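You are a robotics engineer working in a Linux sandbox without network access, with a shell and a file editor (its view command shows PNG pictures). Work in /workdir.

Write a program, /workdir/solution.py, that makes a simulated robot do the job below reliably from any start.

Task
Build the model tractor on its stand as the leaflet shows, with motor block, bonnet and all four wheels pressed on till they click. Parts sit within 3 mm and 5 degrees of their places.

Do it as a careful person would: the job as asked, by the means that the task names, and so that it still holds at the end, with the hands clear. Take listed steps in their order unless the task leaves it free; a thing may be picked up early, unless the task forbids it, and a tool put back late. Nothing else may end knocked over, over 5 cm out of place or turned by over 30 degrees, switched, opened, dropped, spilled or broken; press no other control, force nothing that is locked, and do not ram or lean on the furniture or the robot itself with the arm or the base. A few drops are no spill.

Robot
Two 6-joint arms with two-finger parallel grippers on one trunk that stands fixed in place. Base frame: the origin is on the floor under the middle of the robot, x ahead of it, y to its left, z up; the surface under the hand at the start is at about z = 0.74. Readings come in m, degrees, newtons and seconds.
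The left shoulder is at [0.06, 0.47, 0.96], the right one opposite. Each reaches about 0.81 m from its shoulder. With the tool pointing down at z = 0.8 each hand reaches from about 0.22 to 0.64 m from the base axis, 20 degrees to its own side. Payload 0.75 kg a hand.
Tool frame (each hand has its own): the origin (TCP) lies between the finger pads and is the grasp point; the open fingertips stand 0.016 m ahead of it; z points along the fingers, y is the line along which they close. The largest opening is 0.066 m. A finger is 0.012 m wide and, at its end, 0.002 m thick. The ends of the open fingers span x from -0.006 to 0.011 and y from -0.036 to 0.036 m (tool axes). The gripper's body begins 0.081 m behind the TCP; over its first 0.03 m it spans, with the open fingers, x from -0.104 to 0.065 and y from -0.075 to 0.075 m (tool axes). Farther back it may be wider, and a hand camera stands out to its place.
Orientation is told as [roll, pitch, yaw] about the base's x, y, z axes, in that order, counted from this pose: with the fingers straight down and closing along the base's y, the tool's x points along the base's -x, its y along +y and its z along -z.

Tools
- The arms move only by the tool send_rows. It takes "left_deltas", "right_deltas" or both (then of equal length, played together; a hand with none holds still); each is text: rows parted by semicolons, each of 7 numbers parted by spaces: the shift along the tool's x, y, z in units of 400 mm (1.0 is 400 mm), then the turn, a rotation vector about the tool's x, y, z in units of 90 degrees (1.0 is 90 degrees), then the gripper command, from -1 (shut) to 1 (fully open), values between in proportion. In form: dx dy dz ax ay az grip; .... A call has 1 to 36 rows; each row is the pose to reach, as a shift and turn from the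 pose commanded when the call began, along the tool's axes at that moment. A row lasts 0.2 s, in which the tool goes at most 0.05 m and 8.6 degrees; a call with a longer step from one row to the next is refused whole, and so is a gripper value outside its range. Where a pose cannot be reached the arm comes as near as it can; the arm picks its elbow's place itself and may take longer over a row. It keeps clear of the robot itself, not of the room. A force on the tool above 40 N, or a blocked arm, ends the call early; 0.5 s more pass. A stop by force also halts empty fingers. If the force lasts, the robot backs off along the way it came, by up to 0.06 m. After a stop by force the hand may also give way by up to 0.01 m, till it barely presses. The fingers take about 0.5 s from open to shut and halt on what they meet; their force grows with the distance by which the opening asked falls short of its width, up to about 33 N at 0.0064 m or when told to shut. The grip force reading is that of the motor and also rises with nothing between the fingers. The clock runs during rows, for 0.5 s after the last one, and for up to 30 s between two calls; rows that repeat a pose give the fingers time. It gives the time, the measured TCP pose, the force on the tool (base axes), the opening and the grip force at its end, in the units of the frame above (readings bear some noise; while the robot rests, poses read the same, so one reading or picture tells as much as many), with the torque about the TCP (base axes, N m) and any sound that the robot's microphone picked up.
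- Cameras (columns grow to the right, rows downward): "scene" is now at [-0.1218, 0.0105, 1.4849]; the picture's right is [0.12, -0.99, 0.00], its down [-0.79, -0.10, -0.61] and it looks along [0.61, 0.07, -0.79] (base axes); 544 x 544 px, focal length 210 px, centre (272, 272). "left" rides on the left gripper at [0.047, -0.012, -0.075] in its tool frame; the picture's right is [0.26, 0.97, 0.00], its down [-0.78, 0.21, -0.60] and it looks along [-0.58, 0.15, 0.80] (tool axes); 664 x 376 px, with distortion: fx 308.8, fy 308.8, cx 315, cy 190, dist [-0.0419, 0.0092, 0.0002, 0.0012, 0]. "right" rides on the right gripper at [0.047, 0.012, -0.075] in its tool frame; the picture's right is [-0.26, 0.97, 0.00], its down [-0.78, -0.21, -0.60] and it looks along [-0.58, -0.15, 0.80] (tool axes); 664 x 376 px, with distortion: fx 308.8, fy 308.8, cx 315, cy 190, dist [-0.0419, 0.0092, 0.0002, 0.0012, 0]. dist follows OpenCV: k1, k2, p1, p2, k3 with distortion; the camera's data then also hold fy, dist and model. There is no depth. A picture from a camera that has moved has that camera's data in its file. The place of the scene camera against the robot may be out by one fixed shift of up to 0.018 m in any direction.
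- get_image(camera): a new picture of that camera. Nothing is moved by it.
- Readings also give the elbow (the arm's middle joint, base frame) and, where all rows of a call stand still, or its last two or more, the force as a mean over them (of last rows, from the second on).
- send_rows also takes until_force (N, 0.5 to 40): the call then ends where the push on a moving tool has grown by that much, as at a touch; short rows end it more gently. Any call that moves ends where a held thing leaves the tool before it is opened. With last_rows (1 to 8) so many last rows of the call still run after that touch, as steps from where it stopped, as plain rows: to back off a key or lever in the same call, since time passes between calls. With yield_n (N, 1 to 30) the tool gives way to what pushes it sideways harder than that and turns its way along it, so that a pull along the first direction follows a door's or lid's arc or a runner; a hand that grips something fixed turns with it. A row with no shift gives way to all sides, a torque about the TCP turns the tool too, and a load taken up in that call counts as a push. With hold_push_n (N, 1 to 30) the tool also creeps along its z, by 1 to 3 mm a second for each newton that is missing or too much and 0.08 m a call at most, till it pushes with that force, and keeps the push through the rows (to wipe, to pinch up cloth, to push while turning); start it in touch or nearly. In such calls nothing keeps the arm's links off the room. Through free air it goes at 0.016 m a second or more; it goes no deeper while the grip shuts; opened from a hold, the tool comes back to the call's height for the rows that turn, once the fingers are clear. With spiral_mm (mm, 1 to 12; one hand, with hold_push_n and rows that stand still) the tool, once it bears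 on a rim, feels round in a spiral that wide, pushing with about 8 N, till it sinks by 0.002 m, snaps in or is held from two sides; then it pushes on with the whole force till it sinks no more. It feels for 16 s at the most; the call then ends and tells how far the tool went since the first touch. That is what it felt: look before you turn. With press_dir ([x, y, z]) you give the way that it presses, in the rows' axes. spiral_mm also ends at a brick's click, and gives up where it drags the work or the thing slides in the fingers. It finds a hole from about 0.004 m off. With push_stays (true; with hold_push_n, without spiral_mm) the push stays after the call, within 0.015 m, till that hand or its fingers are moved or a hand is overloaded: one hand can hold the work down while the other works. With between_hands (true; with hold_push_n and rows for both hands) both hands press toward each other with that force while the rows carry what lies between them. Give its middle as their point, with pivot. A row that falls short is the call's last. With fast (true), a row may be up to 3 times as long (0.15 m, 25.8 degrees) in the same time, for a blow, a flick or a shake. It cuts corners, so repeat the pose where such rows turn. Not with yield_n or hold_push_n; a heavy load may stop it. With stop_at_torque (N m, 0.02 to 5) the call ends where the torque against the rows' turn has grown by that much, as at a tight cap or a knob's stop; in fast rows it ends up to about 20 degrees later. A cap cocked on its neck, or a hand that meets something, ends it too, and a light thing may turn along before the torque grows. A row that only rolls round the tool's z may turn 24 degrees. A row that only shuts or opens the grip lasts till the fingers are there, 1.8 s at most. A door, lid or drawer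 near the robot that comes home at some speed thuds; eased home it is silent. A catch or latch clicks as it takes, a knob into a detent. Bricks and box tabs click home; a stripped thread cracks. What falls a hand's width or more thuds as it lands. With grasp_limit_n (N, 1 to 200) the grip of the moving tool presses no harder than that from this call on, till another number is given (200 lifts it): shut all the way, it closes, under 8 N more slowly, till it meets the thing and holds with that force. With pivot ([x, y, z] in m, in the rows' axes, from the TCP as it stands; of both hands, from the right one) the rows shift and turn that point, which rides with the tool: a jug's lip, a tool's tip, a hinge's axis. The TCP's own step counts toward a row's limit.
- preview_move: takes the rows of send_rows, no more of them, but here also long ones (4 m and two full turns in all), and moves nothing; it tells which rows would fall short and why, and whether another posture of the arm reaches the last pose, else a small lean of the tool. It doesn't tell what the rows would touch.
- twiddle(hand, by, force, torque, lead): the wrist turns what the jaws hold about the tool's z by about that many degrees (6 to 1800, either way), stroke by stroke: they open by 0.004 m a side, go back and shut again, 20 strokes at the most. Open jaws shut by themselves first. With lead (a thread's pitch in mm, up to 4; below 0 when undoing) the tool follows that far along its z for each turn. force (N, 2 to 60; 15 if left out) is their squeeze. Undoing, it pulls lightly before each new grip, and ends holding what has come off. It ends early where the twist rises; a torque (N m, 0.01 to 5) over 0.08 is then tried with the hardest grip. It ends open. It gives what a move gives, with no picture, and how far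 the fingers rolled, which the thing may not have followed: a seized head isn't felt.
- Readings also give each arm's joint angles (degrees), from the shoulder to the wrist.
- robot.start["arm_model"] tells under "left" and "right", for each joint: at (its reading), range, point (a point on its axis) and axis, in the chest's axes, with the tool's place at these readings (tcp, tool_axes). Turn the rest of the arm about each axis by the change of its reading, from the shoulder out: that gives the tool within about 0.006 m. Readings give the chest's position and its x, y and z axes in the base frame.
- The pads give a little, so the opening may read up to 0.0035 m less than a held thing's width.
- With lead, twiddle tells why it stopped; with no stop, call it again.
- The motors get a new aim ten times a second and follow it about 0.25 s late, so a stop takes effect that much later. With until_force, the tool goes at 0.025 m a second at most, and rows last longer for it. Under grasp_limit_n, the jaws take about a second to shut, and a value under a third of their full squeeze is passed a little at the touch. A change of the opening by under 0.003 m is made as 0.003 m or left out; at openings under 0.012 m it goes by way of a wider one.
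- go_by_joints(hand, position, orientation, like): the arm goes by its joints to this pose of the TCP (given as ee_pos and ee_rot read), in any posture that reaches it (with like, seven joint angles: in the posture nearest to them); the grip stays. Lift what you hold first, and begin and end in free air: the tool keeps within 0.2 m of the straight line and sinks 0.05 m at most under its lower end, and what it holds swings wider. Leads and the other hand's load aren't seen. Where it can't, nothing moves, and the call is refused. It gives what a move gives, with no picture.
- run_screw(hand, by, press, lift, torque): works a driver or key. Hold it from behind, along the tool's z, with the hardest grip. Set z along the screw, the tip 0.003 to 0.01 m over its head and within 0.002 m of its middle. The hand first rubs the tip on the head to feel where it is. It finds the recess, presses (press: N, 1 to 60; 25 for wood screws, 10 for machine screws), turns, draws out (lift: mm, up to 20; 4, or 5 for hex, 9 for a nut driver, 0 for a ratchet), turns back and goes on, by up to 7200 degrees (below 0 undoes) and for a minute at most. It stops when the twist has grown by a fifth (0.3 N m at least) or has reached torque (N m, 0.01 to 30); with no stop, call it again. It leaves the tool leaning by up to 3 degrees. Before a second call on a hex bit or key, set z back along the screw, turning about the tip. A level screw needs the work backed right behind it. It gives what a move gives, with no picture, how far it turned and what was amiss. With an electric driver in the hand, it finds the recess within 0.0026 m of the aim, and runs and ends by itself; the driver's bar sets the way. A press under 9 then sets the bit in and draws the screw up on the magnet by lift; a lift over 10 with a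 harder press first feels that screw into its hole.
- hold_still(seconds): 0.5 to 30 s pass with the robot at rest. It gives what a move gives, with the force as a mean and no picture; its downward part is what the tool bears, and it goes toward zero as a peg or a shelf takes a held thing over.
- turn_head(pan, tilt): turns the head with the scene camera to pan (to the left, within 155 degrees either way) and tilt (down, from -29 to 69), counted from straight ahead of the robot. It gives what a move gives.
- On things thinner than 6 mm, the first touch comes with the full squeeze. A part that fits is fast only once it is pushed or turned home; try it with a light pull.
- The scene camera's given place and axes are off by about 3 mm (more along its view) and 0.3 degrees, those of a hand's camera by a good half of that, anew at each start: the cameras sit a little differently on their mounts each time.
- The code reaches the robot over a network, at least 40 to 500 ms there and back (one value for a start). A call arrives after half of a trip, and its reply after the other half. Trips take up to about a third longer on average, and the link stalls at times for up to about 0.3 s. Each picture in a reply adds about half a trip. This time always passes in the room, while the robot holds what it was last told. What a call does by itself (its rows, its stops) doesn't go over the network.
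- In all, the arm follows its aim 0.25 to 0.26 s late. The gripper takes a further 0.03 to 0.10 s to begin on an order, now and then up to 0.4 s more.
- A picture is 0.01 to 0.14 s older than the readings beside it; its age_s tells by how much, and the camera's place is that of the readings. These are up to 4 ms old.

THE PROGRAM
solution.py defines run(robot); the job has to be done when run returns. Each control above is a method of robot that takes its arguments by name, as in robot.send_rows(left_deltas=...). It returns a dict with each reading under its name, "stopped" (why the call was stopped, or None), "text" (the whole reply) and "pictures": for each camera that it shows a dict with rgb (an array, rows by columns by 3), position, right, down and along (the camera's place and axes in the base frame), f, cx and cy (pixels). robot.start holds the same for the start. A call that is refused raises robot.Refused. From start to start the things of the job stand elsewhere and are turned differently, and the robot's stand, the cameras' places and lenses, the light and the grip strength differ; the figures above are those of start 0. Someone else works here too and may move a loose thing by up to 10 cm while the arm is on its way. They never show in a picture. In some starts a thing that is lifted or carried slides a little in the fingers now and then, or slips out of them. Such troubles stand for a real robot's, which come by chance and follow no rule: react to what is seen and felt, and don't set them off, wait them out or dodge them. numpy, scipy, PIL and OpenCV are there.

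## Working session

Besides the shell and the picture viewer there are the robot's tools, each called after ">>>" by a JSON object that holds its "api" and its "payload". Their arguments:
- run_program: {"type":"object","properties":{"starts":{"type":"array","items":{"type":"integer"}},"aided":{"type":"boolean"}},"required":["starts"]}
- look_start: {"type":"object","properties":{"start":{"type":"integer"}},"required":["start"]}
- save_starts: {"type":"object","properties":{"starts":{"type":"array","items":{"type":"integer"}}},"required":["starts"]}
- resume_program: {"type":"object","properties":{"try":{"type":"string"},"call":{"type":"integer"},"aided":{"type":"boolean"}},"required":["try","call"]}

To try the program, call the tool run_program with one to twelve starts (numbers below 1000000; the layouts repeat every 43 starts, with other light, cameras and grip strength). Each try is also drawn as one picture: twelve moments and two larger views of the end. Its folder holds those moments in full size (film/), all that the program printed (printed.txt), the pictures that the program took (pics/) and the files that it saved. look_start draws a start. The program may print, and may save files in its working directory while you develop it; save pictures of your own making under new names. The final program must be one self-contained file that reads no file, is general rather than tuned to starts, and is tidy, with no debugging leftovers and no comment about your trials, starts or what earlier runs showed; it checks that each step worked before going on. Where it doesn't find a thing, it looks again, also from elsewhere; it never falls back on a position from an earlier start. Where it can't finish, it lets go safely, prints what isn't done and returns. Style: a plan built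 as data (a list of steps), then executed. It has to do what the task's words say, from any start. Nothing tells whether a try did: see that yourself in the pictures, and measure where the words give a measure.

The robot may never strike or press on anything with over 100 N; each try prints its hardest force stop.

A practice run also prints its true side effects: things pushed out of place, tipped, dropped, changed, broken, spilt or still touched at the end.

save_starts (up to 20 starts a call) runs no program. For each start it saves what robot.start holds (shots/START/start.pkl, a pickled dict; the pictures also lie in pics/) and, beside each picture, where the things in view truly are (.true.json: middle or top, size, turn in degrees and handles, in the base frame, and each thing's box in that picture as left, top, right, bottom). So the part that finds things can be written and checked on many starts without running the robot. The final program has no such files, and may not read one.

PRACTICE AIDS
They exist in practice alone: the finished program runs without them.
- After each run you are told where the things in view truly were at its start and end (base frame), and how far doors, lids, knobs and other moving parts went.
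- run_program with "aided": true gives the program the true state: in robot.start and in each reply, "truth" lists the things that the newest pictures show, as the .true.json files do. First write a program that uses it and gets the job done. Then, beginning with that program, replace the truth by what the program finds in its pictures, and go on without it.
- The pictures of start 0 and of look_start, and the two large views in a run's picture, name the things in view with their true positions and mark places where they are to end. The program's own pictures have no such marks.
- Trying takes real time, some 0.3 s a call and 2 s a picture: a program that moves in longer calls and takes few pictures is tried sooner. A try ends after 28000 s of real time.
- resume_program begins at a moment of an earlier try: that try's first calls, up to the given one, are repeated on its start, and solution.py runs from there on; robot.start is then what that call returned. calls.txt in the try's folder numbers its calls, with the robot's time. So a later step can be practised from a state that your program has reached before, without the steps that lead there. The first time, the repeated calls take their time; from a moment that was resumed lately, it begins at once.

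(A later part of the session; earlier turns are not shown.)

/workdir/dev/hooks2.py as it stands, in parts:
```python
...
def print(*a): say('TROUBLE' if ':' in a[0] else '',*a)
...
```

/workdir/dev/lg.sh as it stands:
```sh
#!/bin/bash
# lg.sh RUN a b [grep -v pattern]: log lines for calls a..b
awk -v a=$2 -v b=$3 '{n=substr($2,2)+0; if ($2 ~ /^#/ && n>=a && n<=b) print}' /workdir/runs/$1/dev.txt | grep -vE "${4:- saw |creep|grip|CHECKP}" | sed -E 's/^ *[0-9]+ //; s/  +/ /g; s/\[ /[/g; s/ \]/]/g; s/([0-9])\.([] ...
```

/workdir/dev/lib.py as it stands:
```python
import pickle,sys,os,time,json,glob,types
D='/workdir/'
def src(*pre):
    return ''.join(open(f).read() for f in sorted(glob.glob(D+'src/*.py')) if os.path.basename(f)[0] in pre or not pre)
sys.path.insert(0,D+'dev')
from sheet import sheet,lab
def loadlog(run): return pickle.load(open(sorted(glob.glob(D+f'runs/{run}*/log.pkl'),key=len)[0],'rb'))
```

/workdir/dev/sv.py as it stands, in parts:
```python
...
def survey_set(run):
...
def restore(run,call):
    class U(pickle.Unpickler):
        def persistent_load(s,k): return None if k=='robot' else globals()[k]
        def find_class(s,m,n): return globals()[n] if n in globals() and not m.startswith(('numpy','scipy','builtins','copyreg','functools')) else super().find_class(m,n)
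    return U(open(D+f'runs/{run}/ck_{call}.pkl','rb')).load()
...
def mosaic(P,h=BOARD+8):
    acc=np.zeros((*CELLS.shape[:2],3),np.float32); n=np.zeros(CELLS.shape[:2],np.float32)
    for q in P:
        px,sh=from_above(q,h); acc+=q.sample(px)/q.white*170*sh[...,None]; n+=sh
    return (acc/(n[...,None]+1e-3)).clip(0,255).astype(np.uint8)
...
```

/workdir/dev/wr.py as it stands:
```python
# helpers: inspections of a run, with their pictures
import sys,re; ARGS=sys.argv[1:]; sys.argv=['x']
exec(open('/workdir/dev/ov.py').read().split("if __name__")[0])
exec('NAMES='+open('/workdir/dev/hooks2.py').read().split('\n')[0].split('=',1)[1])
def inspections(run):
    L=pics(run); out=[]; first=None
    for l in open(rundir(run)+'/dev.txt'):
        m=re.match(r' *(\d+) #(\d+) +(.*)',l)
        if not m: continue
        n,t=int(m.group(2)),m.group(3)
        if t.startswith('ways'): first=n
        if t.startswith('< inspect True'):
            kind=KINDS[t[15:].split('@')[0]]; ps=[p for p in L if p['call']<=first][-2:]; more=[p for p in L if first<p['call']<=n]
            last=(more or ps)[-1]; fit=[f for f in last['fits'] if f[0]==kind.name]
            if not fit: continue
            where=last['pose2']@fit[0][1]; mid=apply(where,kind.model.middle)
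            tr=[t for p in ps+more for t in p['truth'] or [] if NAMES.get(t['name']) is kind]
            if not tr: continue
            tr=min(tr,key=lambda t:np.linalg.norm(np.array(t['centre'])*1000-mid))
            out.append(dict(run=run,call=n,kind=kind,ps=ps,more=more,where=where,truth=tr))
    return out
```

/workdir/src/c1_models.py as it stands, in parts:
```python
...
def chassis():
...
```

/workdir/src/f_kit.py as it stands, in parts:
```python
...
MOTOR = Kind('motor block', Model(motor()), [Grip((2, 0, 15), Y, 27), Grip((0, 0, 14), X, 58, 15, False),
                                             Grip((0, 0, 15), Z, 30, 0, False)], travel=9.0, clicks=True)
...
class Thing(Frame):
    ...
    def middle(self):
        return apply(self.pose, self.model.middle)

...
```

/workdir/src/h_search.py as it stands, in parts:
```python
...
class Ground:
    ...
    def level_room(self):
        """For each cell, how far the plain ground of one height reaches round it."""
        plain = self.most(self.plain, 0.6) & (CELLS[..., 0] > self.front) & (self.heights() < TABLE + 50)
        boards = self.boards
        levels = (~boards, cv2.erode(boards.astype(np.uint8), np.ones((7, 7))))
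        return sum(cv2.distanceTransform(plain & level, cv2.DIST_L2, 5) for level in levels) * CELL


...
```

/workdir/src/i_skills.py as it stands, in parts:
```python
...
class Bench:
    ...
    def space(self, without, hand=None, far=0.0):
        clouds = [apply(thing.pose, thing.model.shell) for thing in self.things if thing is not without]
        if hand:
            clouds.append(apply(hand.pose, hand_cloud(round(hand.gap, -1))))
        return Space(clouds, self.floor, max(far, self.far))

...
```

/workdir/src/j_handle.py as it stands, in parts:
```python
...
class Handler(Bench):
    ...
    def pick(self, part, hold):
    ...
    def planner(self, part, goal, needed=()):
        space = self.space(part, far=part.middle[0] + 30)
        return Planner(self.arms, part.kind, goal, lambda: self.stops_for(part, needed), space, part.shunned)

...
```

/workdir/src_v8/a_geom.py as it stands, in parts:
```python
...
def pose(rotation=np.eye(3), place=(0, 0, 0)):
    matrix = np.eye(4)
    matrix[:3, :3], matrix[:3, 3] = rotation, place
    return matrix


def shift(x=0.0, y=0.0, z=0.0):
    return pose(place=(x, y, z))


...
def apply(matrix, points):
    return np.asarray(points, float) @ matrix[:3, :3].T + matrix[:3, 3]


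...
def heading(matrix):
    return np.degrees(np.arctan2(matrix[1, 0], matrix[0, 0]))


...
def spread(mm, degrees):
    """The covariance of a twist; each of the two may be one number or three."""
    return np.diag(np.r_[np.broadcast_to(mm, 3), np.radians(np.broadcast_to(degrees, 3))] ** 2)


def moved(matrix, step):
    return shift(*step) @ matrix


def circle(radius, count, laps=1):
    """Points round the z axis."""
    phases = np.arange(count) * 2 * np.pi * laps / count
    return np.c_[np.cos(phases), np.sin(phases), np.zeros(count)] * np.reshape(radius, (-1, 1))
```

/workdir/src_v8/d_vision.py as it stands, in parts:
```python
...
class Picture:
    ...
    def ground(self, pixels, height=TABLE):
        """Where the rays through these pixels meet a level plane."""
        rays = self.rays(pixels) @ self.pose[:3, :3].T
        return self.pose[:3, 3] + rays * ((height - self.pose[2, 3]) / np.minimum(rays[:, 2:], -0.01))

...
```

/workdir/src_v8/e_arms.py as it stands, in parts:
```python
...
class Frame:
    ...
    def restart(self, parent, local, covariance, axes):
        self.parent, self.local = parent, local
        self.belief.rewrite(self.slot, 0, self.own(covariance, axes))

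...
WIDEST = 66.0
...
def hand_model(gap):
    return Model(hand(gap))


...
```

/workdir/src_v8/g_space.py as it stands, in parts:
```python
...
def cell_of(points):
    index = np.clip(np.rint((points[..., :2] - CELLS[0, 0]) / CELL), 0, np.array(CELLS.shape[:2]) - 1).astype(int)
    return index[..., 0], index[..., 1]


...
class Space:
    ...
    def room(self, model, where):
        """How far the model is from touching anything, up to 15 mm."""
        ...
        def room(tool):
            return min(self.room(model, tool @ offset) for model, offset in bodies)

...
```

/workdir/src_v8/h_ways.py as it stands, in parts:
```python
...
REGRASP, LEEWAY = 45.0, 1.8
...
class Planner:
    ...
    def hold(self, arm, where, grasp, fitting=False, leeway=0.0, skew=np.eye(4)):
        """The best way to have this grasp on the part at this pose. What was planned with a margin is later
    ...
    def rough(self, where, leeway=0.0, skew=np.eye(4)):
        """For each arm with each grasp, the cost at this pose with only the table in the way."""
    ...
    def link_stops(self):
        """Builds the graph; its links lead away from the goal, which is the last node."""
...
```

```bash
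cd /workdir; export OMP_NUM_THREADS=1 OPENBLAS_NUM_THREADS=1; cat > /tmp/t1.py <<'E'
import sys
exec(open('/workdir/dev/sv.py').read())
for run,call in (('019_start86',78),('019_start106',81)):
    b=restore(run,call)
    part=[p for p in b.parts if p.kind is MOTOR][0]
    print(run,part.middle,part.pose[:3,:3].round(2),'chassis',b.chassis.pose[:3,3],heading(b.chassis.pose))
    pl=b.planner(part,b.chassis.pose@shift(23.0,0,66.0))
    print('finish',[(a.name,np.isfinite(pl.finish[i*len(MOTOR.grasps):(i+1)*len(MOTOR.grasps)]).sum()) for i,a in enumerate(b.arms)])
    h=pl.pick(part.pose); print(h.cost, len(pl.stops), len(pl.checked))
    r=pl.rough(part.pose,LEEWAY); print('rough finite',np.isfinite(r).sum(), 'onward finite',np.isfinite(pl.onward[:len(pl.holders)]).sum())
    for p in b.parts: print('  ',p.kind.name,p.middle.round(),p.found)
E
python3 /tmp/t1.py
```

```text
019_start86 [510.2 283.3 767.6] [[ 0.9  0.  -0.3]
 [-0.3  0.  -0.9]
 [ 0.   1.   0. ]] chassis [365.5  -1.3 739.9] 178.07002077837137
finish [('left', np.int64(24)), ('right', np.int64(24))]
inf 270 502
rough finite 50 onward finite 460
   motor block [510. 283. 768.] True
   grille [476. 225. 766.] True
   dash [318. 208. 773.] True
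   bonnet [ 523. -302.  762.] True
   rear wheel [415. 335. 791.] True
   rear wheel [ 416. -365.  793.] True
   front wheel [311. 327. 772.] True
   front wheel [ 311. -357.  771.] True
   ballast [346.  91. 750.] True
   seat [337. 387. 762.] True
   mudguard [536. 163. 769.] True
   mudguard [ 389. -192.  768.] True
   roll bar [ 305. -183.  793.] True
   steering wheel [ 459. -154.  761.] True
   air cleaner [ 452. -245.  757.] True
   exhaust [ 578. -133.  768.] True
019_start106 [619.4 234.5 753.1] [[ 0.7 -0.5  0.5]
 [-0.8 -0.4  0.5]
 [-0.  -0.7 -0.7]] chassis [368.2   6.1 739.9] 177.46157362091037
finish [('left', np.int64(24)), ('right', np.int64(23))]
inf 630 216
rough finite 30 onward finite 543
   motor block [619. 235. 753.] True
   grille [458. 136. 763.] True
   dash [473. 287. 768.] True
   bonnet [ 606. -291.  761.] True
   rear wheel [ 460. -366.  793.] True
   rear wheel [458. 330. 792.] True
   front wheel [ 358. -360.  772.] True
   front wheel [355. 325. 772.] True
   ballast [333. 191. 759.] True
   seat [361.  95. 761.] True
   mudguard [300. 111. 767.] True
   mudguard [ 316. -197.  767.] True
   roll bar [ 353. -184.  789.] True
   steering wheel [ 460. -268.  758.] True
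   air cleaner [ 502. -164.  761.] True
   exhaust [ 551. -149.  775.] True
```

View /workdir/runs/019_start86/film.png

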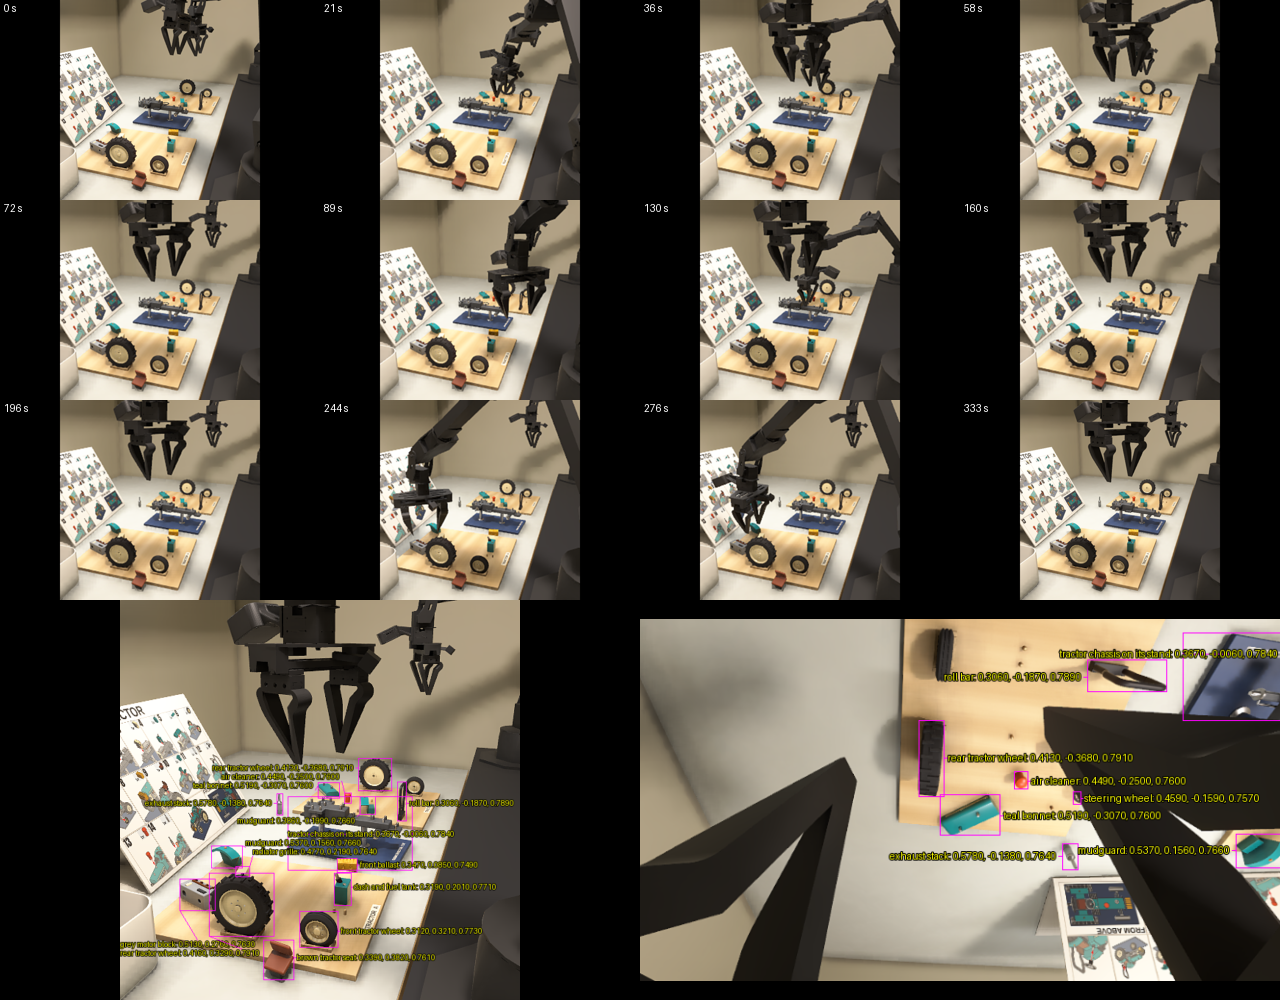

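```bash
cd /workdir; export OMP_NUM_THREADS=1 OPENBLAS_NUM_THREADS=1; cat > /tmp/t1.py <<'E'
import sys
exec(open('/workdir/dev/sv.py').read())
for run,call,true in (('019_start86',78,(509,281,763.5)),('019_start106',81,(621,238,756))):
    b=restore(run,call)
    part=[p for p in b.parts if p.kind is MOTOR][0]
    part.restart(None,moved(part.pose,np.array(true)-part.middle),spread(1,1))
    pl=b.planner(part,b.chassis.pose@shift(23.0,0,66.0))
    h=pl.pick(part.pose); print(run,h.cost, len(pl.stops), len(pl.checked),'front',b.ground.front,'far',pl.space.far)
    r=pl.rough(part.pose,LEEWAY)
    for i in np.nonzero(np.isfinite(r))[0]:
        arm,g=pl.holders[i]
        if arm.name!='left': continue
        hh=pl.hold(arm,part.pose,g,leeway=LEEWAY); t=part.pose@g.tool
        hand=hand_model(min(WIDEST,g.width+8))
        print(i,g.width,'z',t[:3,2].round(2),'x',t[:3,0].round(1),'rough %.0f hold %.0f onward %.0f'%(r[i],hh.cost,pl.onward[i]),'room',[round(float(pl.room(hand,n)),1) for n in (t,t@shift(z=-22),moved(t,Z*14))])
E
python3 /tmp/t1.py
```

```text
Traceback (most recent call last):
  File "/tmp/t1.py", line 6, in <module>
    part.restart(None,moved(part.pose,np.array(true)-part.middle),spread(1,1))
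    ~~~~~~~~~~~~^^^^^^^^^^^^^^^^^^^^^^^^^^^^^^^^^^^^^^^^^^^^^^^^^^^^^^^^^^^^^^
TypeError: Frame.restart() missing 1 required positional argument: 'axes'
```

```bash
cd /workdir; export OMP_NUM_THREADS=1 OPENBLAS_NUM_THREADS=1; sed -i 's/,spread(1,1))$/,spread(1,1),part.pose)/' /tmp/t1.py; python3 /tmp/t1.py
```

```text
019_start86 inf 270 507 front 208.0 far 593.0
162 58 z [-0.2 -0.7 -0.7] x [ 0.2  0.7 -0.7] rough 12 hold inf onward inf room [-52.1, -36.7, -38.1]
163 58 z [-0.2 -0.7 -0.7] x [ 0.2  0.7 -0.7] rough 12 hold inf onward inf room [-48.6, -33.2, -34.6]
164 58 z [-0.2 -0.7 -0.7] x [ 0.2  0.7 -0.7] rough 12 hold inf onward inf room [-45.1, -52.1, -31.1]
166 58 z [-0.2 -0.7 -0.7] x [-0.2 -0.7  0.7] rough 12 hold inf onward inf room [-89.2, -73.7, -75.2]
167 58 z [-0.2 -0.7 -0.7] x [-0.2 -0.7  0.7] rough 12 hold inf onward inf room [-85.7, -70.2, -71.7]
168 58 z [-0.2 -0.5 -0.9] x [ 0.3  0.8 -0.5] rough 6 hold inf onward inf room [5.9, -3.2, 13.4]
169 58 z [-0.2 -0.5 -0.9] x [ 0.3  0.8 -0.5] rough 6 hold 20 onward inf room [10.0, 1.1, 15.0]
170 58 z [-0.2 -0.5 -0.9] x [ 0.3  0.8 -0.5] rough 6 hold 6 onward inf room [11.8, 5.4, 15.0]
171 58 z [-0.2 -0.5 -0.9] x [-0.3 -0.8  0.5] rough 6 hold inf onward inf room [-55.0, -36.0, -41.0]
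172 58 z [-0.2 -0.5 -0.9] x [-0.3 -0.8  0.5] rough 6 hold inf onward inf room [-50.7, -31.7, -36.7]
173 58 z [-0.2 -0.5 -0.9] x [-0.3 -0.8  0.5] rough 6 hold inf onward inf room [-46.4, -27.4, -32.4]
174 58 z [-0.1 -0.2 -1. ] x [ 0.3  0.9 -0.3] rough 1 hold 1 onward inf room [6.6, 15.0, 14.4]
175 58 z [-0.1 -0.2 -1. ] x [ 0.3  0.9 -0.3] rough 1 hold 1 onward inf room [9.4, 15.0, 15.0]
176 58 z [-0.1 -0.2 -1. ] x [ 0.3  0.9 -0.3] rough 1 hold 1 onward inf room [10.8, 15.0, 15.0]
177 58 z [-0.1 -0.2 -1. ] x [-0.3 -0.9  0.3] rough 1 hold inf onward inf room [-18.9, 2.3, -4.9]
178 58 z [-0.1 -0.2 -1. ] x [-0.3 -0.9  0.3] rough 1 hold inf onward inf room [-14.1, 7.1, -0.1]
179 58 z [-0.1 -0.2 -1. ] x [-0.3 -0.9  0.3] rough 1 hold inf onward inf room [-9.2, 12.0, 4.8]
180 58 z [-0. -0. -1.] x [ 0.3  0.9 -0. ] rough 0 hold 0 onward inf room [7.7, 15.0, 15.0]
181 58 z [-0. -0. -1.] x [ 0.3  0.9 -0. ] rough 0 hold 0 onward inf room [12.3, 15.0, 15.0]
182 58 z [-0. -0. -1.] x [ 0.3  0.9 -0. ] rough 0 hold 0 onward inf room [14.8, 15.0, 15.0]
183 58 z [-0. -0. -1.] x [-0.3 -0.9  0. ] rough 0 hold 0 onward inf room [7.7, 15.0, 15.0]
184 58 z [-0. -0. -1.] x [-0.3 -0.9  0. ] rough 0 hold 0 onward inf room [12.7, 15.0, 15.0]
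185 58 z [-0. -0. -1.] x [-0.3 -0.9  0. ] rough 0 hold 0 onward inf room [14.8, 15.0, 15.0]
186 58 z [ 0.1  0.2 -1. ] x [0.3 0.9 0.3] rough 1 hold 1 onward inf room [6.7, 15.0, 15.0]
187 58 z [ 0.1  0.2 -1. ] x [0.3 0.9 0.3] rough 1 hold 1 onward inf room [11.5, 15.0, 15.0]
188 58 z [ 0.1  0.2 -1. ] x [0.3 0.9 0.3] rough 1 hold 1 onward inf room [15.0, 15.0, 15.0]
189 58 z [ 0.1  0.2 -1. ] x [-0.3 -0.9 -0.3] rough 1 hold 1 onward inf room [6.7, 15.0, 15.0]
190 58 z [ 0.1  0.2 -1. ] x [-0.3 -0.9 -0.3] rough 1 hold 1 onward inf room [11.5, 15.0, 15.0]
191 58 z [ 0.1  0.2 -1. ] x [-0.3 -0.9 -0.3] rough 1 hold 1 onward inf room [15.0, 15.0, 15.0]
192 58 z [ 0.2  0.5 -0.9] x [0.3 0.8 0.5] rough 5 hold 5 onward inf room [5.9, 15.0, 15.0]
193 58 z [ 0.2  0.5 -0.9] x [0.3 0.8 0.5] rough 5 hold 5 onward inf room [10.3, 15.0, 15.0]
194 58 z [ 0.2  0.5 -0.9] x [0.3 0.8 0.5] rough 5 hold 5 onward inf room [14.6, 15.0, 15.0]
195 58 z [ 0.2  0.5 -0.9] x [-0.3 -0.8 -0.5] rough 5 hold 5 onward inf room [5.9, 15.0, 15.0]
196 58 z [ 0.2  0.5 -0.9] x [-0.3 -0.8 -0.5] rough 5 hold 5 onward inf room [10.3, 15.0, 15.0]
197 58 z [ 0.2  0.5 -0.9] x [-0.3 -0.8 -0.5] rough 5 hold 5 onward inf room [14.6, 15.0, 15.0]
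198 58 z [ 0.2  0.7 -0.7] x [0.2 0.7 0.7] rough 12 hold 28 onward inf room [0.8, 10.0, 10.7]
199 58 z [ 0.2  0.7 -0.7] x [0.2 0.7 0.7] rough 12 hold 12 onward inf room [4.4, 11.2, 14.9]
200 58 z [ 0.2  0.7 -0.7] x [0.2 0.7 0.7] rough 12 hold 12 onward inf room [8.0, 12.3, 15.0]
201 58 z [ 0.2  0.7 -0.7] x [-0.2 -0.7 -0.7] rough 12 hold inf onward inf room [-1.9, 6.7, 7.0]
202 58 z [ 0.2  0.7 -0.7] x [-0.2 -0.7 -0.7] rough 12 hold 16 onward inf room [3.1, 11.0, 7.0]
203 58 z [ 0.2  0.7 -0.7] x [-0.2 -0.7 -0.7] rough 12 hold 12 onward inf room [6.7, 15.0, 8.6]
330 30 z [-0.2  0.1 -1. ] x [-0.9  0.3  0.3] rough 1 hold inf onward inf room [-5.3, 1.5, 2.8]
331 30 z [-0.2  0.1 -1. ] x [-0.9  0.3  0.3] rough 1 hold inf onward inf room [-3.8, 3.1, 4.4]
332 30 z [-0.2  0.1 -1. ] x [-0.9  0.3  0.3] rough 1 hold inf onward inf room [-2.2, 4.7, 5.9]
336 30 z [-0. -0. -1.] x [-0.9  0.3 -0. ] rough 0 hold 0 onward inf room [7.6, 15.0, 15.0]
337 30 z [-0. -0. -1.] x [-0.9  0.3 -0. ] rough 0 hold 0 onward inf room [12.6, 15.0, 15.0]
338 30 z [-0. -0. -1.] x [-0.9  0.3 -0. ] rough 0 hold 0 onward inf room [15.0, 15.0, 15.0]
342 30 z [ 0.2 -0.1 -1. ] x [-0.9  0.3 -0.3] rough 1 hold inf onward inf room [-5.8, 4.8, 1.9]
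343 30 z [ 0.2 -0.1 -1. ] x [-0.9  0.3 -0.3] rough 1 hold inf onward inf room [-3.3, 7.9, 4.8]
344 30 z [ 0.2 -0.1 -1. ] x [-0.9  0.3 -0.3] rough 1 hold inf onward inf room [-1.7, 10.7, 7.0]
019_start106 inf 630 213 front 253.0 far 651.0
3 27 z [ 0.5  0.5 -0.7] x [-0.7  0.7  0. ] rough 30 hold 38 onward inf room [2.4, 9.1, 15.0]
4 27 z [ 0.5  0.5 -0.7] x [-0.7  0.7  0. ] rough 27 hold 27 onward inf room [5.9, 12.6, 15.0]
5 27 z [ 0.5  0.5 -0.7] x [-0.7  0.7  0. ] rough 23 hold 23 onward inf room [9.4, 15.0, 15.0]
6 27 z [ 0.7  0.3 -0.7] x [ 0.5 -0.9  0.1] rough 15 hold 25 onward inf room [2.0, 5.5, 14.6]
7 27 z [ 0.7  0.3 -0.7] x [ 0.5 -0.9  0.1] rough 15 hold 15 onward inf room [4.6, 9.4, 14.6]
8 27 z [ 0.7  0.3 -0.7] x [ 0.5 -0.9  0.1] rough 14 hold 14 onward inf room [4.6, 14.4, 14.6]
9 27 z [ 0.7  0.3 -0.7] x [-0.5  0.9 -0.1] rough 13 hold 23 onward inf room [2.0, 8.0, 15.0]
10 27 z [ 0.7  0.3 -0.7] x [-0.5  0.9 -0.1] rough 13 hold 13 onward inf room [5.4, 11.4, 15.0]
11 27 z [ 0.7  0.3 -0.7] x [-0.5  0.9 -0.1] rough 13 hold 13 onward inf room [8.8, 14.8, 15.0]
13 27 z [ 0.8  0.1 -0.6] x [ 0.3 -0.9  0.3] rough 16 hold inf onward 193 room [-10.7, -10.7, -6.4]
14 27 z [ 0.8  0.1 -0.6] x [ 0.3 -0.9  0.3] rough 16 hold inf onward 193 room [-10.7, -10.7, -6.4]
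16 27 z [ 0.8  0.1 -0.6] x [-0.3  0.9 -0.3] rough 16 hold inf onward inf room [-1.6, 9.2, 12.4]
17 27 z [ 0.8  0.1 -0.6] x [-0.3  0.9 -0.3] rough 16 hold 28 onward inf room [1.6, 12.4, 15.0]
144 58 z [ 0.5  0.5 -0.7] x [0.5 0.4 0.7] rough 23 hold inf onward inf room [-5.3, -2.8, 6.2]
145 58 z [ 0.5  0.5 -0.7] x [0.5 0.4 0.7] rough 19 hold inf onward inf room [-2.8, -2.8, 6.2]
146 58 z [ 0.5  0.5 -0.7] x [0.5 0.4 0.7] rough 18 hold inf onward inf room [-2.8, -2.8, 6.2]
147 58 z [ 0.5  0.5 -0.7] x [-0.5 -0.4 -0.7] rough 21 hold 21 onward inf room [6.0, 15.0, 15.0]
148 58 z [ 0.5  0.5 -0.7] x [-0.5 -0.4 -0.7] rough 18 hold 18 onward inf room [9.5, 15.0, 15.0]
149 58 z [ 0.5  0.5 -0.7] x [-0.5 -0.4 -0.7] rough 18 hold 18 onward inf room [12.9, 15.0, 15.0]
155 58 z [ 0.6  0.6 -0.5] x [-0.4 -0.3 -0.9] rough 49 hold inf onward inf room [-6.8, 3.9, 7.2]
276 58 z [ 0.2  0.2 -1. ] x [0.7 0.6 0.3] rough 27 hold 27 onward inf room [6.9, 15.0, 15.0]
277 58 z [ 0.2  0.2 -1. ] x [0.7 0.6 0.3] rough 24 hold 24 onward inf room [11.7, 15.0, 15.0]
278 58 z [ 0.2  0.2 -1. ] x [0.7 0.6 0.3] rough 22 hold 22 onward inf room [15.0, 15.0, 15.0]
280 58 z [ 0.2  0.2 -1. ] x [-0.7 -0.6 -0.3] rough 28 hold 28 onward inf room [11.7, 15.0, 15.0]
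281 58 z [ 0.2  0.2 -1. ] x [-0.7 -0.6 -0.3] rough 28 hold 28 onward inf room [15.0, 15.0, 15.0]
282 58 z [ 0.4  0.4 -0.9] x [0.7 0.6 0.5] rough 11 hold 11 onward inf room [6.2, 15.0, 15.0]
283 58 z [ 0.4  0.4 -0.9] x [0.7 0.6 0.5] rough 11 hold 11 onward inf room [10.5, 15.0, 15.0]
284 58 z [ 0.4  0.4 -0.9] x [0.7 0.6 0.5] rough 10 hold 10 onward inf room [14.8, 15.0, 15.0]
285 58 z [ 0.4  0.4 -0.9] x [-0.7 -0.6 -0.5] rough 12 hold 12 onward inf room [6.2, 15.0, 15.0]
286 58 z [ 0.4  0.4 -0.9] x [-0.7 -0.6 -0.5] rough 11 hold 11 onward inf room [10.5, 15.0, 15.0]
287 58 z [ 0.4  0.4 -0.9] x [-0.7 -0.6 -0.5] rough 10 hold 10 onward inf room [14.8, 15.0, 15.0]
```

```bash
cd /workdir; cat src/e_arms.py
```

```text
# ---------------------------------------------------------------- the arms


def about(axis, radians):
    c, s = np.cos(radians), np.sin(radians)
    return np.array([[[1, 0, 0], [0, c, -s], [0, s, c]], [[c, 0, s], [0, 1, 0], [-s, 0, c]],
                     [[c, -s, 0], [s, c, 0], [0, 0, 1]]][axis])


class Linkage:
    """An arm's geometry: waist, shoulder, elbow and a wrist of three joints. Angles are in radians."""
    JOINTS = ((2, -1), (1, 1), (1, 1), (0, -1), (1, 1), (0, -1))
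    DRIVEN = [0, 1, 3, 4, 5, 6]
    MARGINS = np.radians([3, 2.5, 4, 8, 8, 8])
    FLANGE = np.array([-Z, Y, X]).T
    BULK = Model(hand(40)[-4:]).corners

    def __init__(self, model, chest):
        points = apply(chest, np.array(model['point']) * 1000)
        tool = chest @ squared_up(model['tool_axes'], np.array(model['tcp']) * 1000)
        self.base = shift(*points[1])
        self.upper, self.fore, self.hand = np.linalg.norm(np.diff([*points[[1, 3, 5]], tool[:3, 3]], axis=0), axis=1)
        room = np.radians(np.array(model['range']) - np.array(model['at'])[:, None])[self.DRIVEN]
        axes = np.array(model['axis'])[self.DRIVEN] @ chest[:3, :3].T
        room *= np.sign((self.motion(self.angles(tool))[1][3:].T * axes).sum(1))[:, None]
        self.lowest, self.highest = np.sort(self.angles(tool)[:, None] + room).T

    @property
    def shoulder(self):
        return self.base[:3, 3]

    def tool(self, angles):
        return self.motion(angles)[0]

    def motion(self, angles):
        """The tool's pose, and how it shifts and turns in the base frame with each joint."""
        rotation, place, axes, pivots = self.base[:3, :3], self.shoulder, [], []
        for (axis, sign), value, length in zip(self.JOINTS, angles, (0, self.upper, self.fore, 0, 0, self.hand)):
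            axes.append(rotation[:, axis] * sign)
            pivots.append(place)
            rotation = rotation @ about(axis, sign * value)
            place = place + rotation[:, 0] * length
        return pose(rotation @ self.FLANGE, place), np.c_[np.cross(axes, place - pivots), axes].T

    def wrist(self, tool):
        return (tool[..., :3, 3] - self.hand * tool[..., :3, 2] - self.shoulder) @ self.base[:3, :3]

    def angles(self, tool):
        """The joint angles for one pose or for an array of poses."""
        x, y, z = np.moveaxis(self.wrist(tool), -1, 0)
        a, b = self.upper, self.fore
        bend = np.arccos(np.clip((x * x + y * y + z * z - a * a - b * b) / (2 * a * b), -1, 1))
        waist = np.arctan2(y, x)
        pitch = bend - np.arctan2(z, np.hypot(x, y)) - np.arctan2(b * np.sin(bend), a + b * np.cos(bend))
        cw, sw, cp, sp = np.cos(waist), np.sin(waist), np.cos(pitch), np.sin(pitch)
        forearm = np.stack([cw * cp, sw * cp, -sp, -sw, cw, 0 * cw, cw * sp, sw * sp, cp], -1).reshape(*x.shape, 3, 3)
        n = forearm @ self.base[:3, :3].T @ tool[..., :3, :3] @ self.FLANGE.T
        return np.stack([-waist, pitch - bend, bend, -np.arctan2(n[..., 1, 0], -n[..., 2, 0]),
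                         np.arccos(np.clip(n[..., 0, 0], -1, 1)), -np.arctan2(n[..., 0, 1], n[..., 0, 2])], -1)

    def spare(self, tool):
        """How far poses lie inside the arm's reach: in mm of stretch or from its platform, or in half degrees of a joint."""
        angles, stretch = self.angles(tool), np.linalg.norm(self.wrist(tool), axis=-1)
        joints = (np.minimum(angles - self.lowest, self.highest - angles) - self.MARGINS).min(-1)
        joints = np.minimum(joints, angles[..., 4] - 0.2)
        x, z = (tool[..., row, :3] @ self.BULK.T + tool[..., row, 3:] for row in (0, 2))
        platform = np.maximum(x - 190, z - 900).min(-1)
        return np.min([stretch - 200, self.upper + self.fore - 9 - stretch, np.degrees(joints) * 2, platform], axis=0)

    def reaches(self, tool):
        return self.spare(tool) > 0


# ---------------------------------------------------------------- what the robot believes


class Belief:
    """A Kalman filter over the arms' errors, the cameras' mounts and the poses of the things."""
    SIZE = 180

    def __init__(self):
        self.members = []
        self.covariance = np.zeros((self.SIZE, self.SIZE))

    def enrol(self, member, covariance):
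        first = self.members[-1].slot.stop if self.members else 0
        member.belief, member.slot = self, slice(first, first + len(covariance))
        self.members.append(member)
        self.covariance[member.slot, member.slot] = covariance

    def rewrite(self, slot, rows, noise):
        """Makes one member's error a linear function of all errors, plus fresh noise."""
        change = np.eye(self.SIZE)
        change[slot] = rows
        self.covariance = change @ self.covariance @ change.T
        self.covariance[slot, slot] += noise

    def relation(self, viewer, frame):
        """The pose of frame in viewer, its covariance and how it depends on all errors."""
        viewer_pose, viewer_rows = viewer.linearised() if viewer else (np.eye(4), np.zeros((6, self.SIZE)))
        frame_pose, frame_rows = frame.linearised()
        relative = inverse(viewer_pose) @ frame_pose
        rows = frame_rows - adjoint(inverse(relative)) @ viewer_rows
        return relative, rows @ self.covariance @ rows.T + spread(0.05, 0.03), rows

    def absorb(self, viewer, frame, fit):
        """Takes in a fit that was made against the relation of these two."""
        expected, prior, rows = self.relation(viewer, frame)
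        gain = self.covariance @ rows.T @ np.linalg.inv(prior)
        posterior = np.linalg.inv(np.linalg.inv(prior) + fit.information)
        self.covariance = self.covariance - gain @ (prior - posterior) @ gain.T
        self.covariance = (self.covariance + self.covariance.T) / 2
        corrections = gain @ untwist(inverse(expected) @ fit.in_camera)
        for member in self.members:
            member.correct(corrections[member.slot])

    def constrain(self, viewer, frame, jacobian, misses, spreads):
        """Takes in that some measures of the frame's pose in viewer should grow by misses."""
        expected, prior, _ = self.relation(viewer, frame)
        weighted = np.transpose(jacobian) / np.square(spreads)
        step = np.linalg.solve(np.linalg.inv(prior) + weighted @ jacobian, weighted @ misses)
        self.absorb(viewer, frame, Fit(expected @ twist(step), weighted @ jacobian, 1.0, 0))


class Frame:
    """An estimated pose that rides on a parent (an arm or another frame) or stands on the table."""

    def __init__(self, belief, parent, local, covariance):
        self.parent, self.local = parent, local
        belief.enrol(self, covariance)

    @property
    def pose(self):
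        return self.parent.pose @ self.local if self.parent else self.local

    def linearised(self):
        rows = np.zeros((6, Belief.SIZE))
        if self.parent:
            rows = adjoint(inverse(self.local)) @ self.parent.linearised()[1]
        rows[:, self.slot] += np.eye(6)
        return self.pose, rows

    def correct(self, step):
        self.local = self.local @ twist(step)

    def own(self, covariance, axes):
        """A covariance that is given in other axes, in the frame's own."""
        carry = adjoint(inverse(self.pose) @ axes)
        return carry @ covariance @ carry.T

    def loosen(self, covariance, axes):
        self.belief.covariance[self.slot, self.slot] += self.own(covariance, axes)

    def restart(self, parent, local, covariance, axes):
        self.parent, self.local = parent, local
        self.belief.rewrite(self.slot, 0, self.own(covariance, axes))

    def hand_to(self, parent):
        """The frame stays where it is and rides on another parent from now on."""
        where, rows = self.linearised()
        self.parent, self.local = parent, inverse(parent.pose) @ where if parent else where
        if parent:
            rows = rows - adjoint(inverse(self.local)) @ parent.linearised()[1]
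        self.belief.rewrite(self.slot, rows, 0)


# ---------------------------------------------------------------- the robot

WIDEST = 66.0


def read_tool(readings, name):
    rotation = Rotation.from_euler('xyz', readings[name + '_ee_rot'], degrees=True).as_matrix()
    return pose(rotation @ np.diag([-1.0, 1, -1]), np.array(readings[name + '_ee_pos']) * 1000)


@lru_cache(maxsize=None)
def finger_model(gap):
    return Model(fingers(gap))


@lru_cache(maxsize=None)
def hand_model(gap):
    return Model(hand(gap))


@lru_cache(maxsize=None)
def hand_cloud(gap):
    """Points round a hand, with a margin."""
    return np.vstack([hand_model(gap).shell[first::8] + 7 * way for first, way in enumerate((X, -X, Y, -Y, Z, -Z))])


class Arm(Linkage):
    """One arm as it truly stands: its base is a little off, and its joint angles are the read ones plus a fixed
    offset and a wobble that changes with posture. Readings and commands count in the nominal linkage."""
    OFFSET = np.radians([1.0, 1.0, 1.0, 3.5, 3.5, 3.5])
    WOBBLE = np.radians([0.04, 0.08, 0.1, 0.18, 0.18, 0.18])
    BASE = np.r_[4.0, 2.5, 1.5, np.radians([0.3, 0.5, 0.1])]
    STIFFNESS = np.array([70.0, 260, 240, 50, 70, 9.5]) * 1000
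    # By how much each joint trails its command: alone, and for each mm of the lever by which the hand weighs on it.
    DROOP = np.radians([[0, 0.23, -0.07, 0, 0, 0], [0, 0.0028, 0.00135, 0.007, 0.002, 0]])
    FRICTION = np.radians([[0.07, 0.09, 0.22, 0.13, 0.18, 0.16], [0, 0.0015, 0.0007, 0, 0, 0]])

    def __init__(self, name, start, belief):
        geometry = start['arm_model'][name], squared_up(start['chest axes'], np.array(start['chest position']) * 1000)
        super().__init__(*geometry)
        self.nominal, self.name, self.side = Linkage(*geometry), name, np.sign(self.shoulder[1])
        self.aim, self.aim_exact = read_tool(start, name), False
        self.read, self.gap = self.nominal.angles(self.aim), start[name + '_finger_gap'] * 1000
        self.errors, self.sense, self.trim = np.zeros((2, 6)), np.zeros(6), np.zeros(6)
        self.opening, self.cast = WIDEST, np.array([1.03, 1.0, 0.96])
        belief.enrol(self, np.diag(np.r_[self.OFFSET, self.WOBBLE, self.BASE] ** 2))
        self.mount = inverse(self.aim) @ Picture(start['pictures'][name]).read_pose
        self.camera = Frame(belief, self, self.mount, spread(1.7, 0.18))

    @property
    def joints(self):
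        return self.read + self.errors.sum(0)

    @property
    def pose(self):
        return self.tool(self.joints)

    def linearised(self):
        tool, jacobian = self.motion(self.joints)
        rows = np.zeros((6, Belief.SIZE))
        rows[:, self.slot] = np.c_[np.tile(np.kron(np.eye(2), tool[:3, :3].T) @ jacobian, 2), adjoint(inverse(tool) @ self.base)]
        return tool, rows

    def correct(self, step):
        self.errors += step[:12].reshape(2, 6)
        self.base = self.base @ twist(step[12:])

    def update(self, tool):
        """Takes in a new reading of the tool's pose."""
        read = self.nominal.angles(tool)
        kept = np.exp(-abs(read - self.read).sum())
        wobble = slice(self.slot.start + 6, self.slot.start + 12)
        self.belief.rewrite(wobble, np.eye(Belief.SIZE)[wobble] * kept, np.diag(self.WOBBLE ** 2) * (1 - kept ** 2))
        self.errors[1] *= kept
        self.read = read

    def lag(self, joints):
        """How far the joints trail their commands in this posture, given the sense in which each last turned."""
        tool, jacobian = self.motion(joints)
        lever = jacobian[2] + np.cross(jacobian[3:].T, -120 * tool[:3, 2])[:, 2]
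        return self.DROOP[0] + self.DROOP[1] * lever + self.sense * (self.FRICTION[0] + self.FRICTION[1] * abs(lever))

    def orders_for(self, path):
        """The joint angles to command for a path. A first order takes up the slack of joints that turn round."""
        orders = []
        for before, joints in zip([self.joints] + path, path):
            turning, lag = np.clip((joints - before) / 0.008, -1, 1), self.lag(before)
            self.sense = self.sense + abs(turning) * (np.sign(turning) - self.sense)
            slack = self.lag(before) - lag
            if not orders and abs(slack).max() > 0.005:
                orders.append(self.read + lag + self.trim + 0.8 * slack)
            orders.append(joints - self.errors.sum(0) + self.lag(joints) + self.trim)
        return orders

    def anchor(self):
        """Takes the present command as the one that holds the arm, free of contact, where it is."""
        self.trim = self.nominal.angles(self.aim) - self.read - self.lag(self.joints)

    def point_motion(self, point):
        """How a point in the tool shifts, and how the tool turns, with each joint."""
        tool, jacobian = self.motion(self.joints)
        return jacobian[:3] + np.cross(jacobian[3:].T, tool[:3, :3] @ point).T, jacobian[3:]

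    def sag(self, force, point):
        """How far the soft joints must be commanded beyond their place to push with this force at a point in the tool."""
        return self.point_motion(point)[0].T @ force / self.STIFFNESS

    def sway(self, step, point, way):
        """Steps of waist and wrist, which stick least, that shift a point in the tool across the way."""
        shifts, turns = self.point_motion(point)
        across = np.eye(3) - np.outer(way, way)
        system = np.vstack([across @ shifts, 0.3 * way @ shifts, 25 * turns, np.diag([10.0, 500, 500, 4, 4, 4])])
        return np.linalg.lstsq(system, np.r_[across @ step, np.zeros(10)], rcond=None)[0]

    def lose_aim(self, trailing=True):
        self.aim, self.aim_exact = self.nominal.tool(self.read + trailing * self.lag(self.joints)), False

    def rows(self, aims):
        steps = [untwist(inverse(self.aim) @ aim) / ([400] * 3 + [np.pi / 2] * 3) for aim in aims]
        return '; '.join(' '.join(f'{value:.6f}' for value in (*step, self.opening / WIDEST * 2 - 1)) for step in steps)

    def aims_through(self, orders, pace):
        """Commanded poses, one a row, along a path in joint space; pace is the longest step in mm.
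        A quick motion waits a row at each corner, so as not to cut it."""
        aims, before = [], self.nominal.angles(self.aim)
        for order in orders:
            samples = [self.nominal.tool(joints) for joints in np.linspace(before, order, 5)]
            mm, degrees = 4 * np.max([apart(a, b) for a, b in zip(samples, samples[1:])], axis=0)
            count = max(1, int(np.ceil(max(mm / pace, degrees / 7.5, abs(order - before).max() / 0.2))))
            aims += [self.nominal.tool(joints) for joints in np.linspace(before, order, count + 1)[1:]]
            aims += aims[-1:] * int(mm / count > 14)
            before = order
        return aims


class Rig:
    """The robot's controls, with the book-keeping that they need."""

    def __init__(self, robot):
        self.robot, self.belief, self.clicks = robot, Belief(), 0
        self.arms = self.left, self.right = [Arm(name, robot.start, self.belief) for name in ('left', 'right')]

    def other(self, arm):
        return self.right if arm is self.left else self.left

    def note(self, reply):
        """Takes in a reply. True if the motion fell short. A stop of either arm changes what both are commanded."""
        for arm in self.arms:
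            arm.update(read_tool(reply, arm.name))
            arm.gap = reply[arm.name + '_finger_gap'] * 1000
            if 'now the measured one' in reply['text']:
                arm.lose_aim(trailing=False)
            elif f'{arm.name} hand out of reach' in reply['text']:
                arm.lose_aim()
        self.clicks += reply['text'].count('snap') + reply['text'].count('click')
        return bool(reply['stopped']) or 'out of reach' in reply['text']

    def play(self, plan, **manner):
        """Sends one arm or both through commanded poses, one a row. True if the motion fell short."""
        for first in range(0, max(map(len, plan.values())), 36):
            pieces = {arm: aims[first:first + 36] for arm, aims in plan.items()}
            reply = self.robot.send_rows(**{arm.name + '_deltas': arm.rows(piece) for arm, piece in pieces.items()}, **manner)
            for arm, piece in pieces.items():
                arm.aim = piece[-1]
            if self.note(reply):
                return True
        return False

    def command(self, arm, orders, pace):
        aims = arm.aims_through(orders, pace)
        return self.play({arm: aims + aims[-1:]})

    def command_together(self, orders, rows=5):
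        """Takes both arms, in step with each other, a short way to their joint angles."""
        ways = {arm: np.linspace(arm.nominal.angles(arm.aim), order, rows + 1)[1:] for arm, order in orders.items()}
        return self.play({arm: [arm.nominal.tool(joints) for joints in (*way, way[-1])] for arm, way in ways.items()})

    def grip(self, arm, opening):
        arm.opening = min(opening, WIDEST)
        self.play({arm: [arm.aim]})

    def resync(self, arm):
        """At first and after a stop the commanded pose is known only roughly; an absolute move in free air makes it exact."""
        if not arm.aim_exact:
            angles = Rotation.from_matrix(arm.aim[:3, :3] @ np.diag([-1.0, 1, -1])).as_euler('xyz', degrees=True)
            with suppress(self.robot.Refused):
                reply = self.robot.go_by_joints(hand=arm.name, position=list(arm.aim[:3, 3] / 1000), orientation=list(angles))
                arm.aim_exact = not self.note(reply)

    def picture(self, arm):
        picture = Picture(self.robot.get_image(camera=arm.name)['pictures'][arm.name])
        arm.update(picture.read_pose @ inverse(arm.mount))
        return self.develop(arm, picture)

    def develop(self, arm, picture):
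        """Gives a picture its pose, the fingers' place in it and the table's white."""
        picture.pose = arm.camera.pose
        picture.block(finger_model(round(arm.gap, 1)), arm.pose)
        picture.block(hand_model(round(self.other(arm).gap)), self.other(arm).pose)
        grid = picture.grid(6).reshape(-1, 2)
        x, y, _ = picture.ground(grid).T
        column, row = grid[picture.shows(grid) & (x > 260) & (x < 660) & (abs(y) < 480)].T
        if len(row) > 50:
            rgb = cv2.blur(picture.rgb, (3, 3))[row, column]
            red = rgb[:, 0] / arm.cast[0]
            picture.white = (arm.cast * np.percentile(red[red > 0.5 * np.percentile(red, 93)], 60)).astype(np.float32)
            bright, red_over_green, green_over_blue = picture.tones(rgb).T
            table = rgb[(bright > -0.25) & (abs(red_over_green) < 0.08) & (abs(green_over_blue) < 0.1) & (rgb.max(1) < 250)]
            if len(table) > 100:
                arm.cast += (np.median(table / table[:, 1:2], axis=0) - arm.cast) * len(table) / (len(table) + 1000)
        picture.restore_red()
        return picture
```

```bash
cd /workdir; export OMP_NUM_THREADS=1 OPENBLAS_NUM_THREADS=1; cat > /tmp/t1.py <<'E'
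import sys
exec(open('/workdir/dev/sv.py').read())
ims=[]
for run,call,true in (('019_start86',78,(509,281,763.5)),('019_start106',81,(621,238,756))):
    b=restore(run,call)
    part=[p for p in b.parts if p.kind is MOTOR][0]
    part.restart(None,moved(part.pose,np.array(true)-part.middle),spread(1,1),part.pose)
    pl=b.planner(part,b.chassis.pose@shift(23.0,0,66.0))
    pl.link_stops()
    r=pl.rough(part.pose,LEEWAY); ok=np.isfinite(r)
    print(run,'onward before',np.sort(pl.onward[:len(r)][ok])[:10],np.isfinite(pl.onward[:len(r)][ok]).sum())
    mids=np.array([apply(s,MOTOR.model.middle) for s in pl.stops]); print(np.unique(mids[:,:2].round(),axis=0).tolist())
    print([(l[2,:3].round(2).tolist(),round(t)) for l,t in MOTOR.rests])
    P,truth,g,ch=survey_set(run)
    im=mosaic(P)[...,::-1].copy()
    lv=b.ground.level_room()
    im2=cv2.applyColorMap((lv*4).clip(0,255).astype(np.uint8),cv2.COLORMAP_JET)
    for m in mids: 
        c=cell_of(m); cv2.circle(im,(int(c[1]),int(c[0])),3,(0,0,255),-1)
    ims.append(cv2.resize(np.vstack([im[::-1,::-1],im2[::-1,::-1]]),None,fx=2,fy=2))
cv2.imwrite('/workdir/v/m.png',np.hstack(ims))
E
python3 /tmp/t1.py
```

```text
019_start86 onward before [ 97.8 106.5 110.5 113.2 118.3 201.3 202.  202.2 202.9 203.2] 29
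[[439.0, -303.0], [529.0, -81.0], [553.0, 48.0]]
[([0.0, 0.0, 1.0], 35), ([0.0, 1.0, 0.0], 27), ([-0.01, -1.0, 0.0], 21), ([-1.0, 0.0, 0.0], 12), ([1.0, 0.0, 0.0], 12)]
019_start106 onward before [193. 193.  inf  inf  inf  inf  inf  inf  inf  inf] 2
[[310.0, -102.0], [403.0, -306.0], [484.0, -105.0], [523.0, -303.0], [553.0, -63.0], [556.0, -222.0], [556.0, 18.0]]
[([0.0, 0.0, 1.0], 35), ([0.0, 1.0, 0.0], 27), ([-0.01, -1.0, 0.0], 21), ([-1.0, 0.0, 0.0], 12), ([1.0, 0.0, 0.0], 12)]
```

View /workdir/v/m.png

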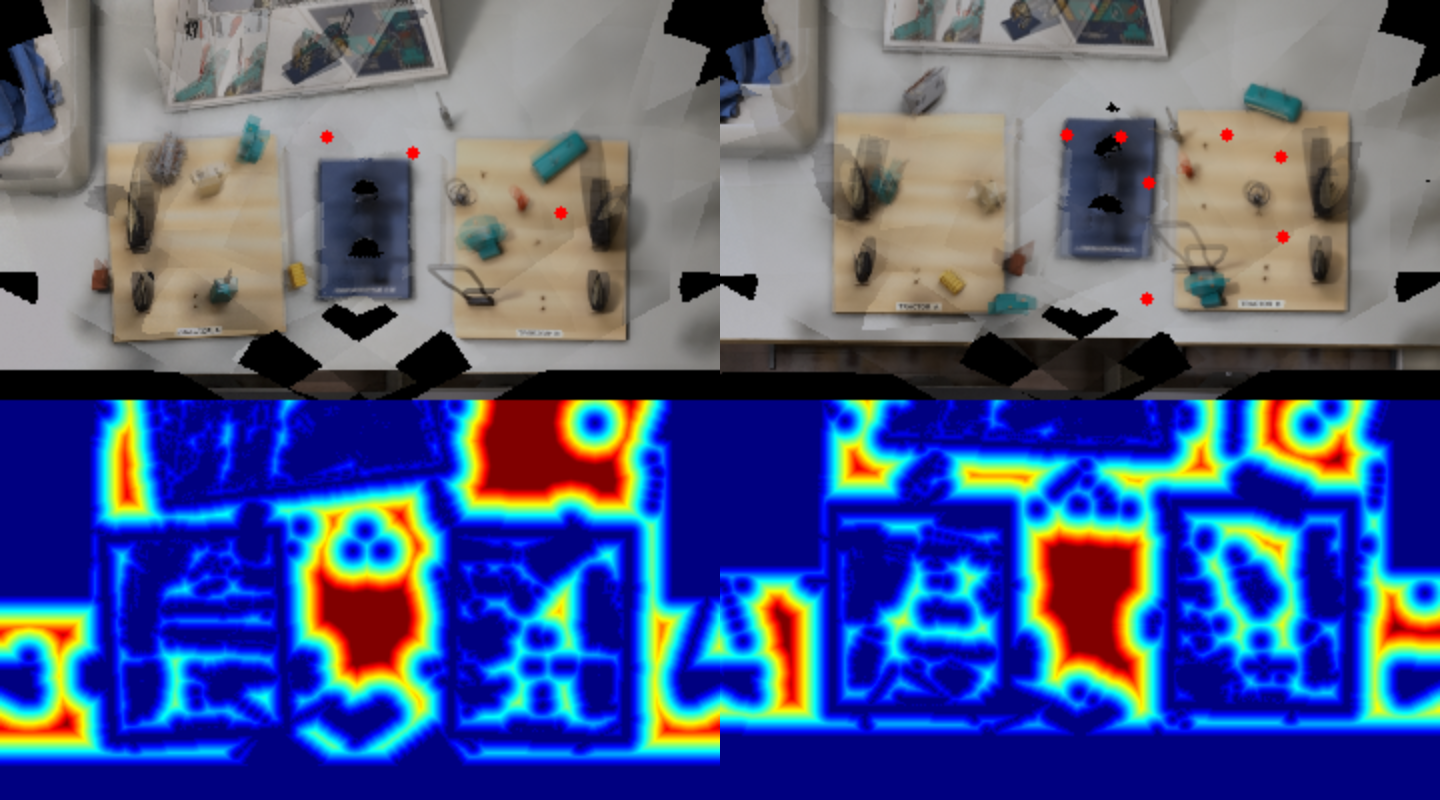

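```bash
cd /workdir; export OMP_NUM_THREADS=1 OPENBLAS_NUM_THREADS=1; dev/lg.sh 019_start93 0 24 'CHECKP' | head -40; python3 dev/ov.py 019_start93 'range(0,14)' 3 500 raw
```

```text
#0 ===== 0 find the chassis and the parts
#5 saw l fingers 0.1 358 [3.4 -0.8 -3.7] [-0 0 0]
#7 saw l fingers 0.09 361 [0 0 -0.2] [-0 -0 -0]
#9 saw l fingers 0.1 359 [0 0 -0.1] [-0 0 0]
#11 saw l fingers 0.09 359 [0 -0 -0] [-0 -0 0]
#13 saw l fingers 0.1 359 [-0 -0 -0] [-0 0 -0]
#13 TROUBLE find the chassis and the parts: the chassis is not to be seen
#15 saw l fingers 0.1 359 [0 0 -0] [-0 0 0]
#17 saw l fingers 0.09 359 [-0 0 -0] [-0 0 -0]
#19 saw l fingers 0.1 359 [0 0 -0] [0 0 0]
#21 saw l fingers 0.09 359 [0 0 -0] [-0 -0 -0]
#23 saw l fingers 0.1 359 [-0 -0 0] [0 0 0]
#23 TROUBLE find the chassis and the parts: the chassis is not to be seen
```

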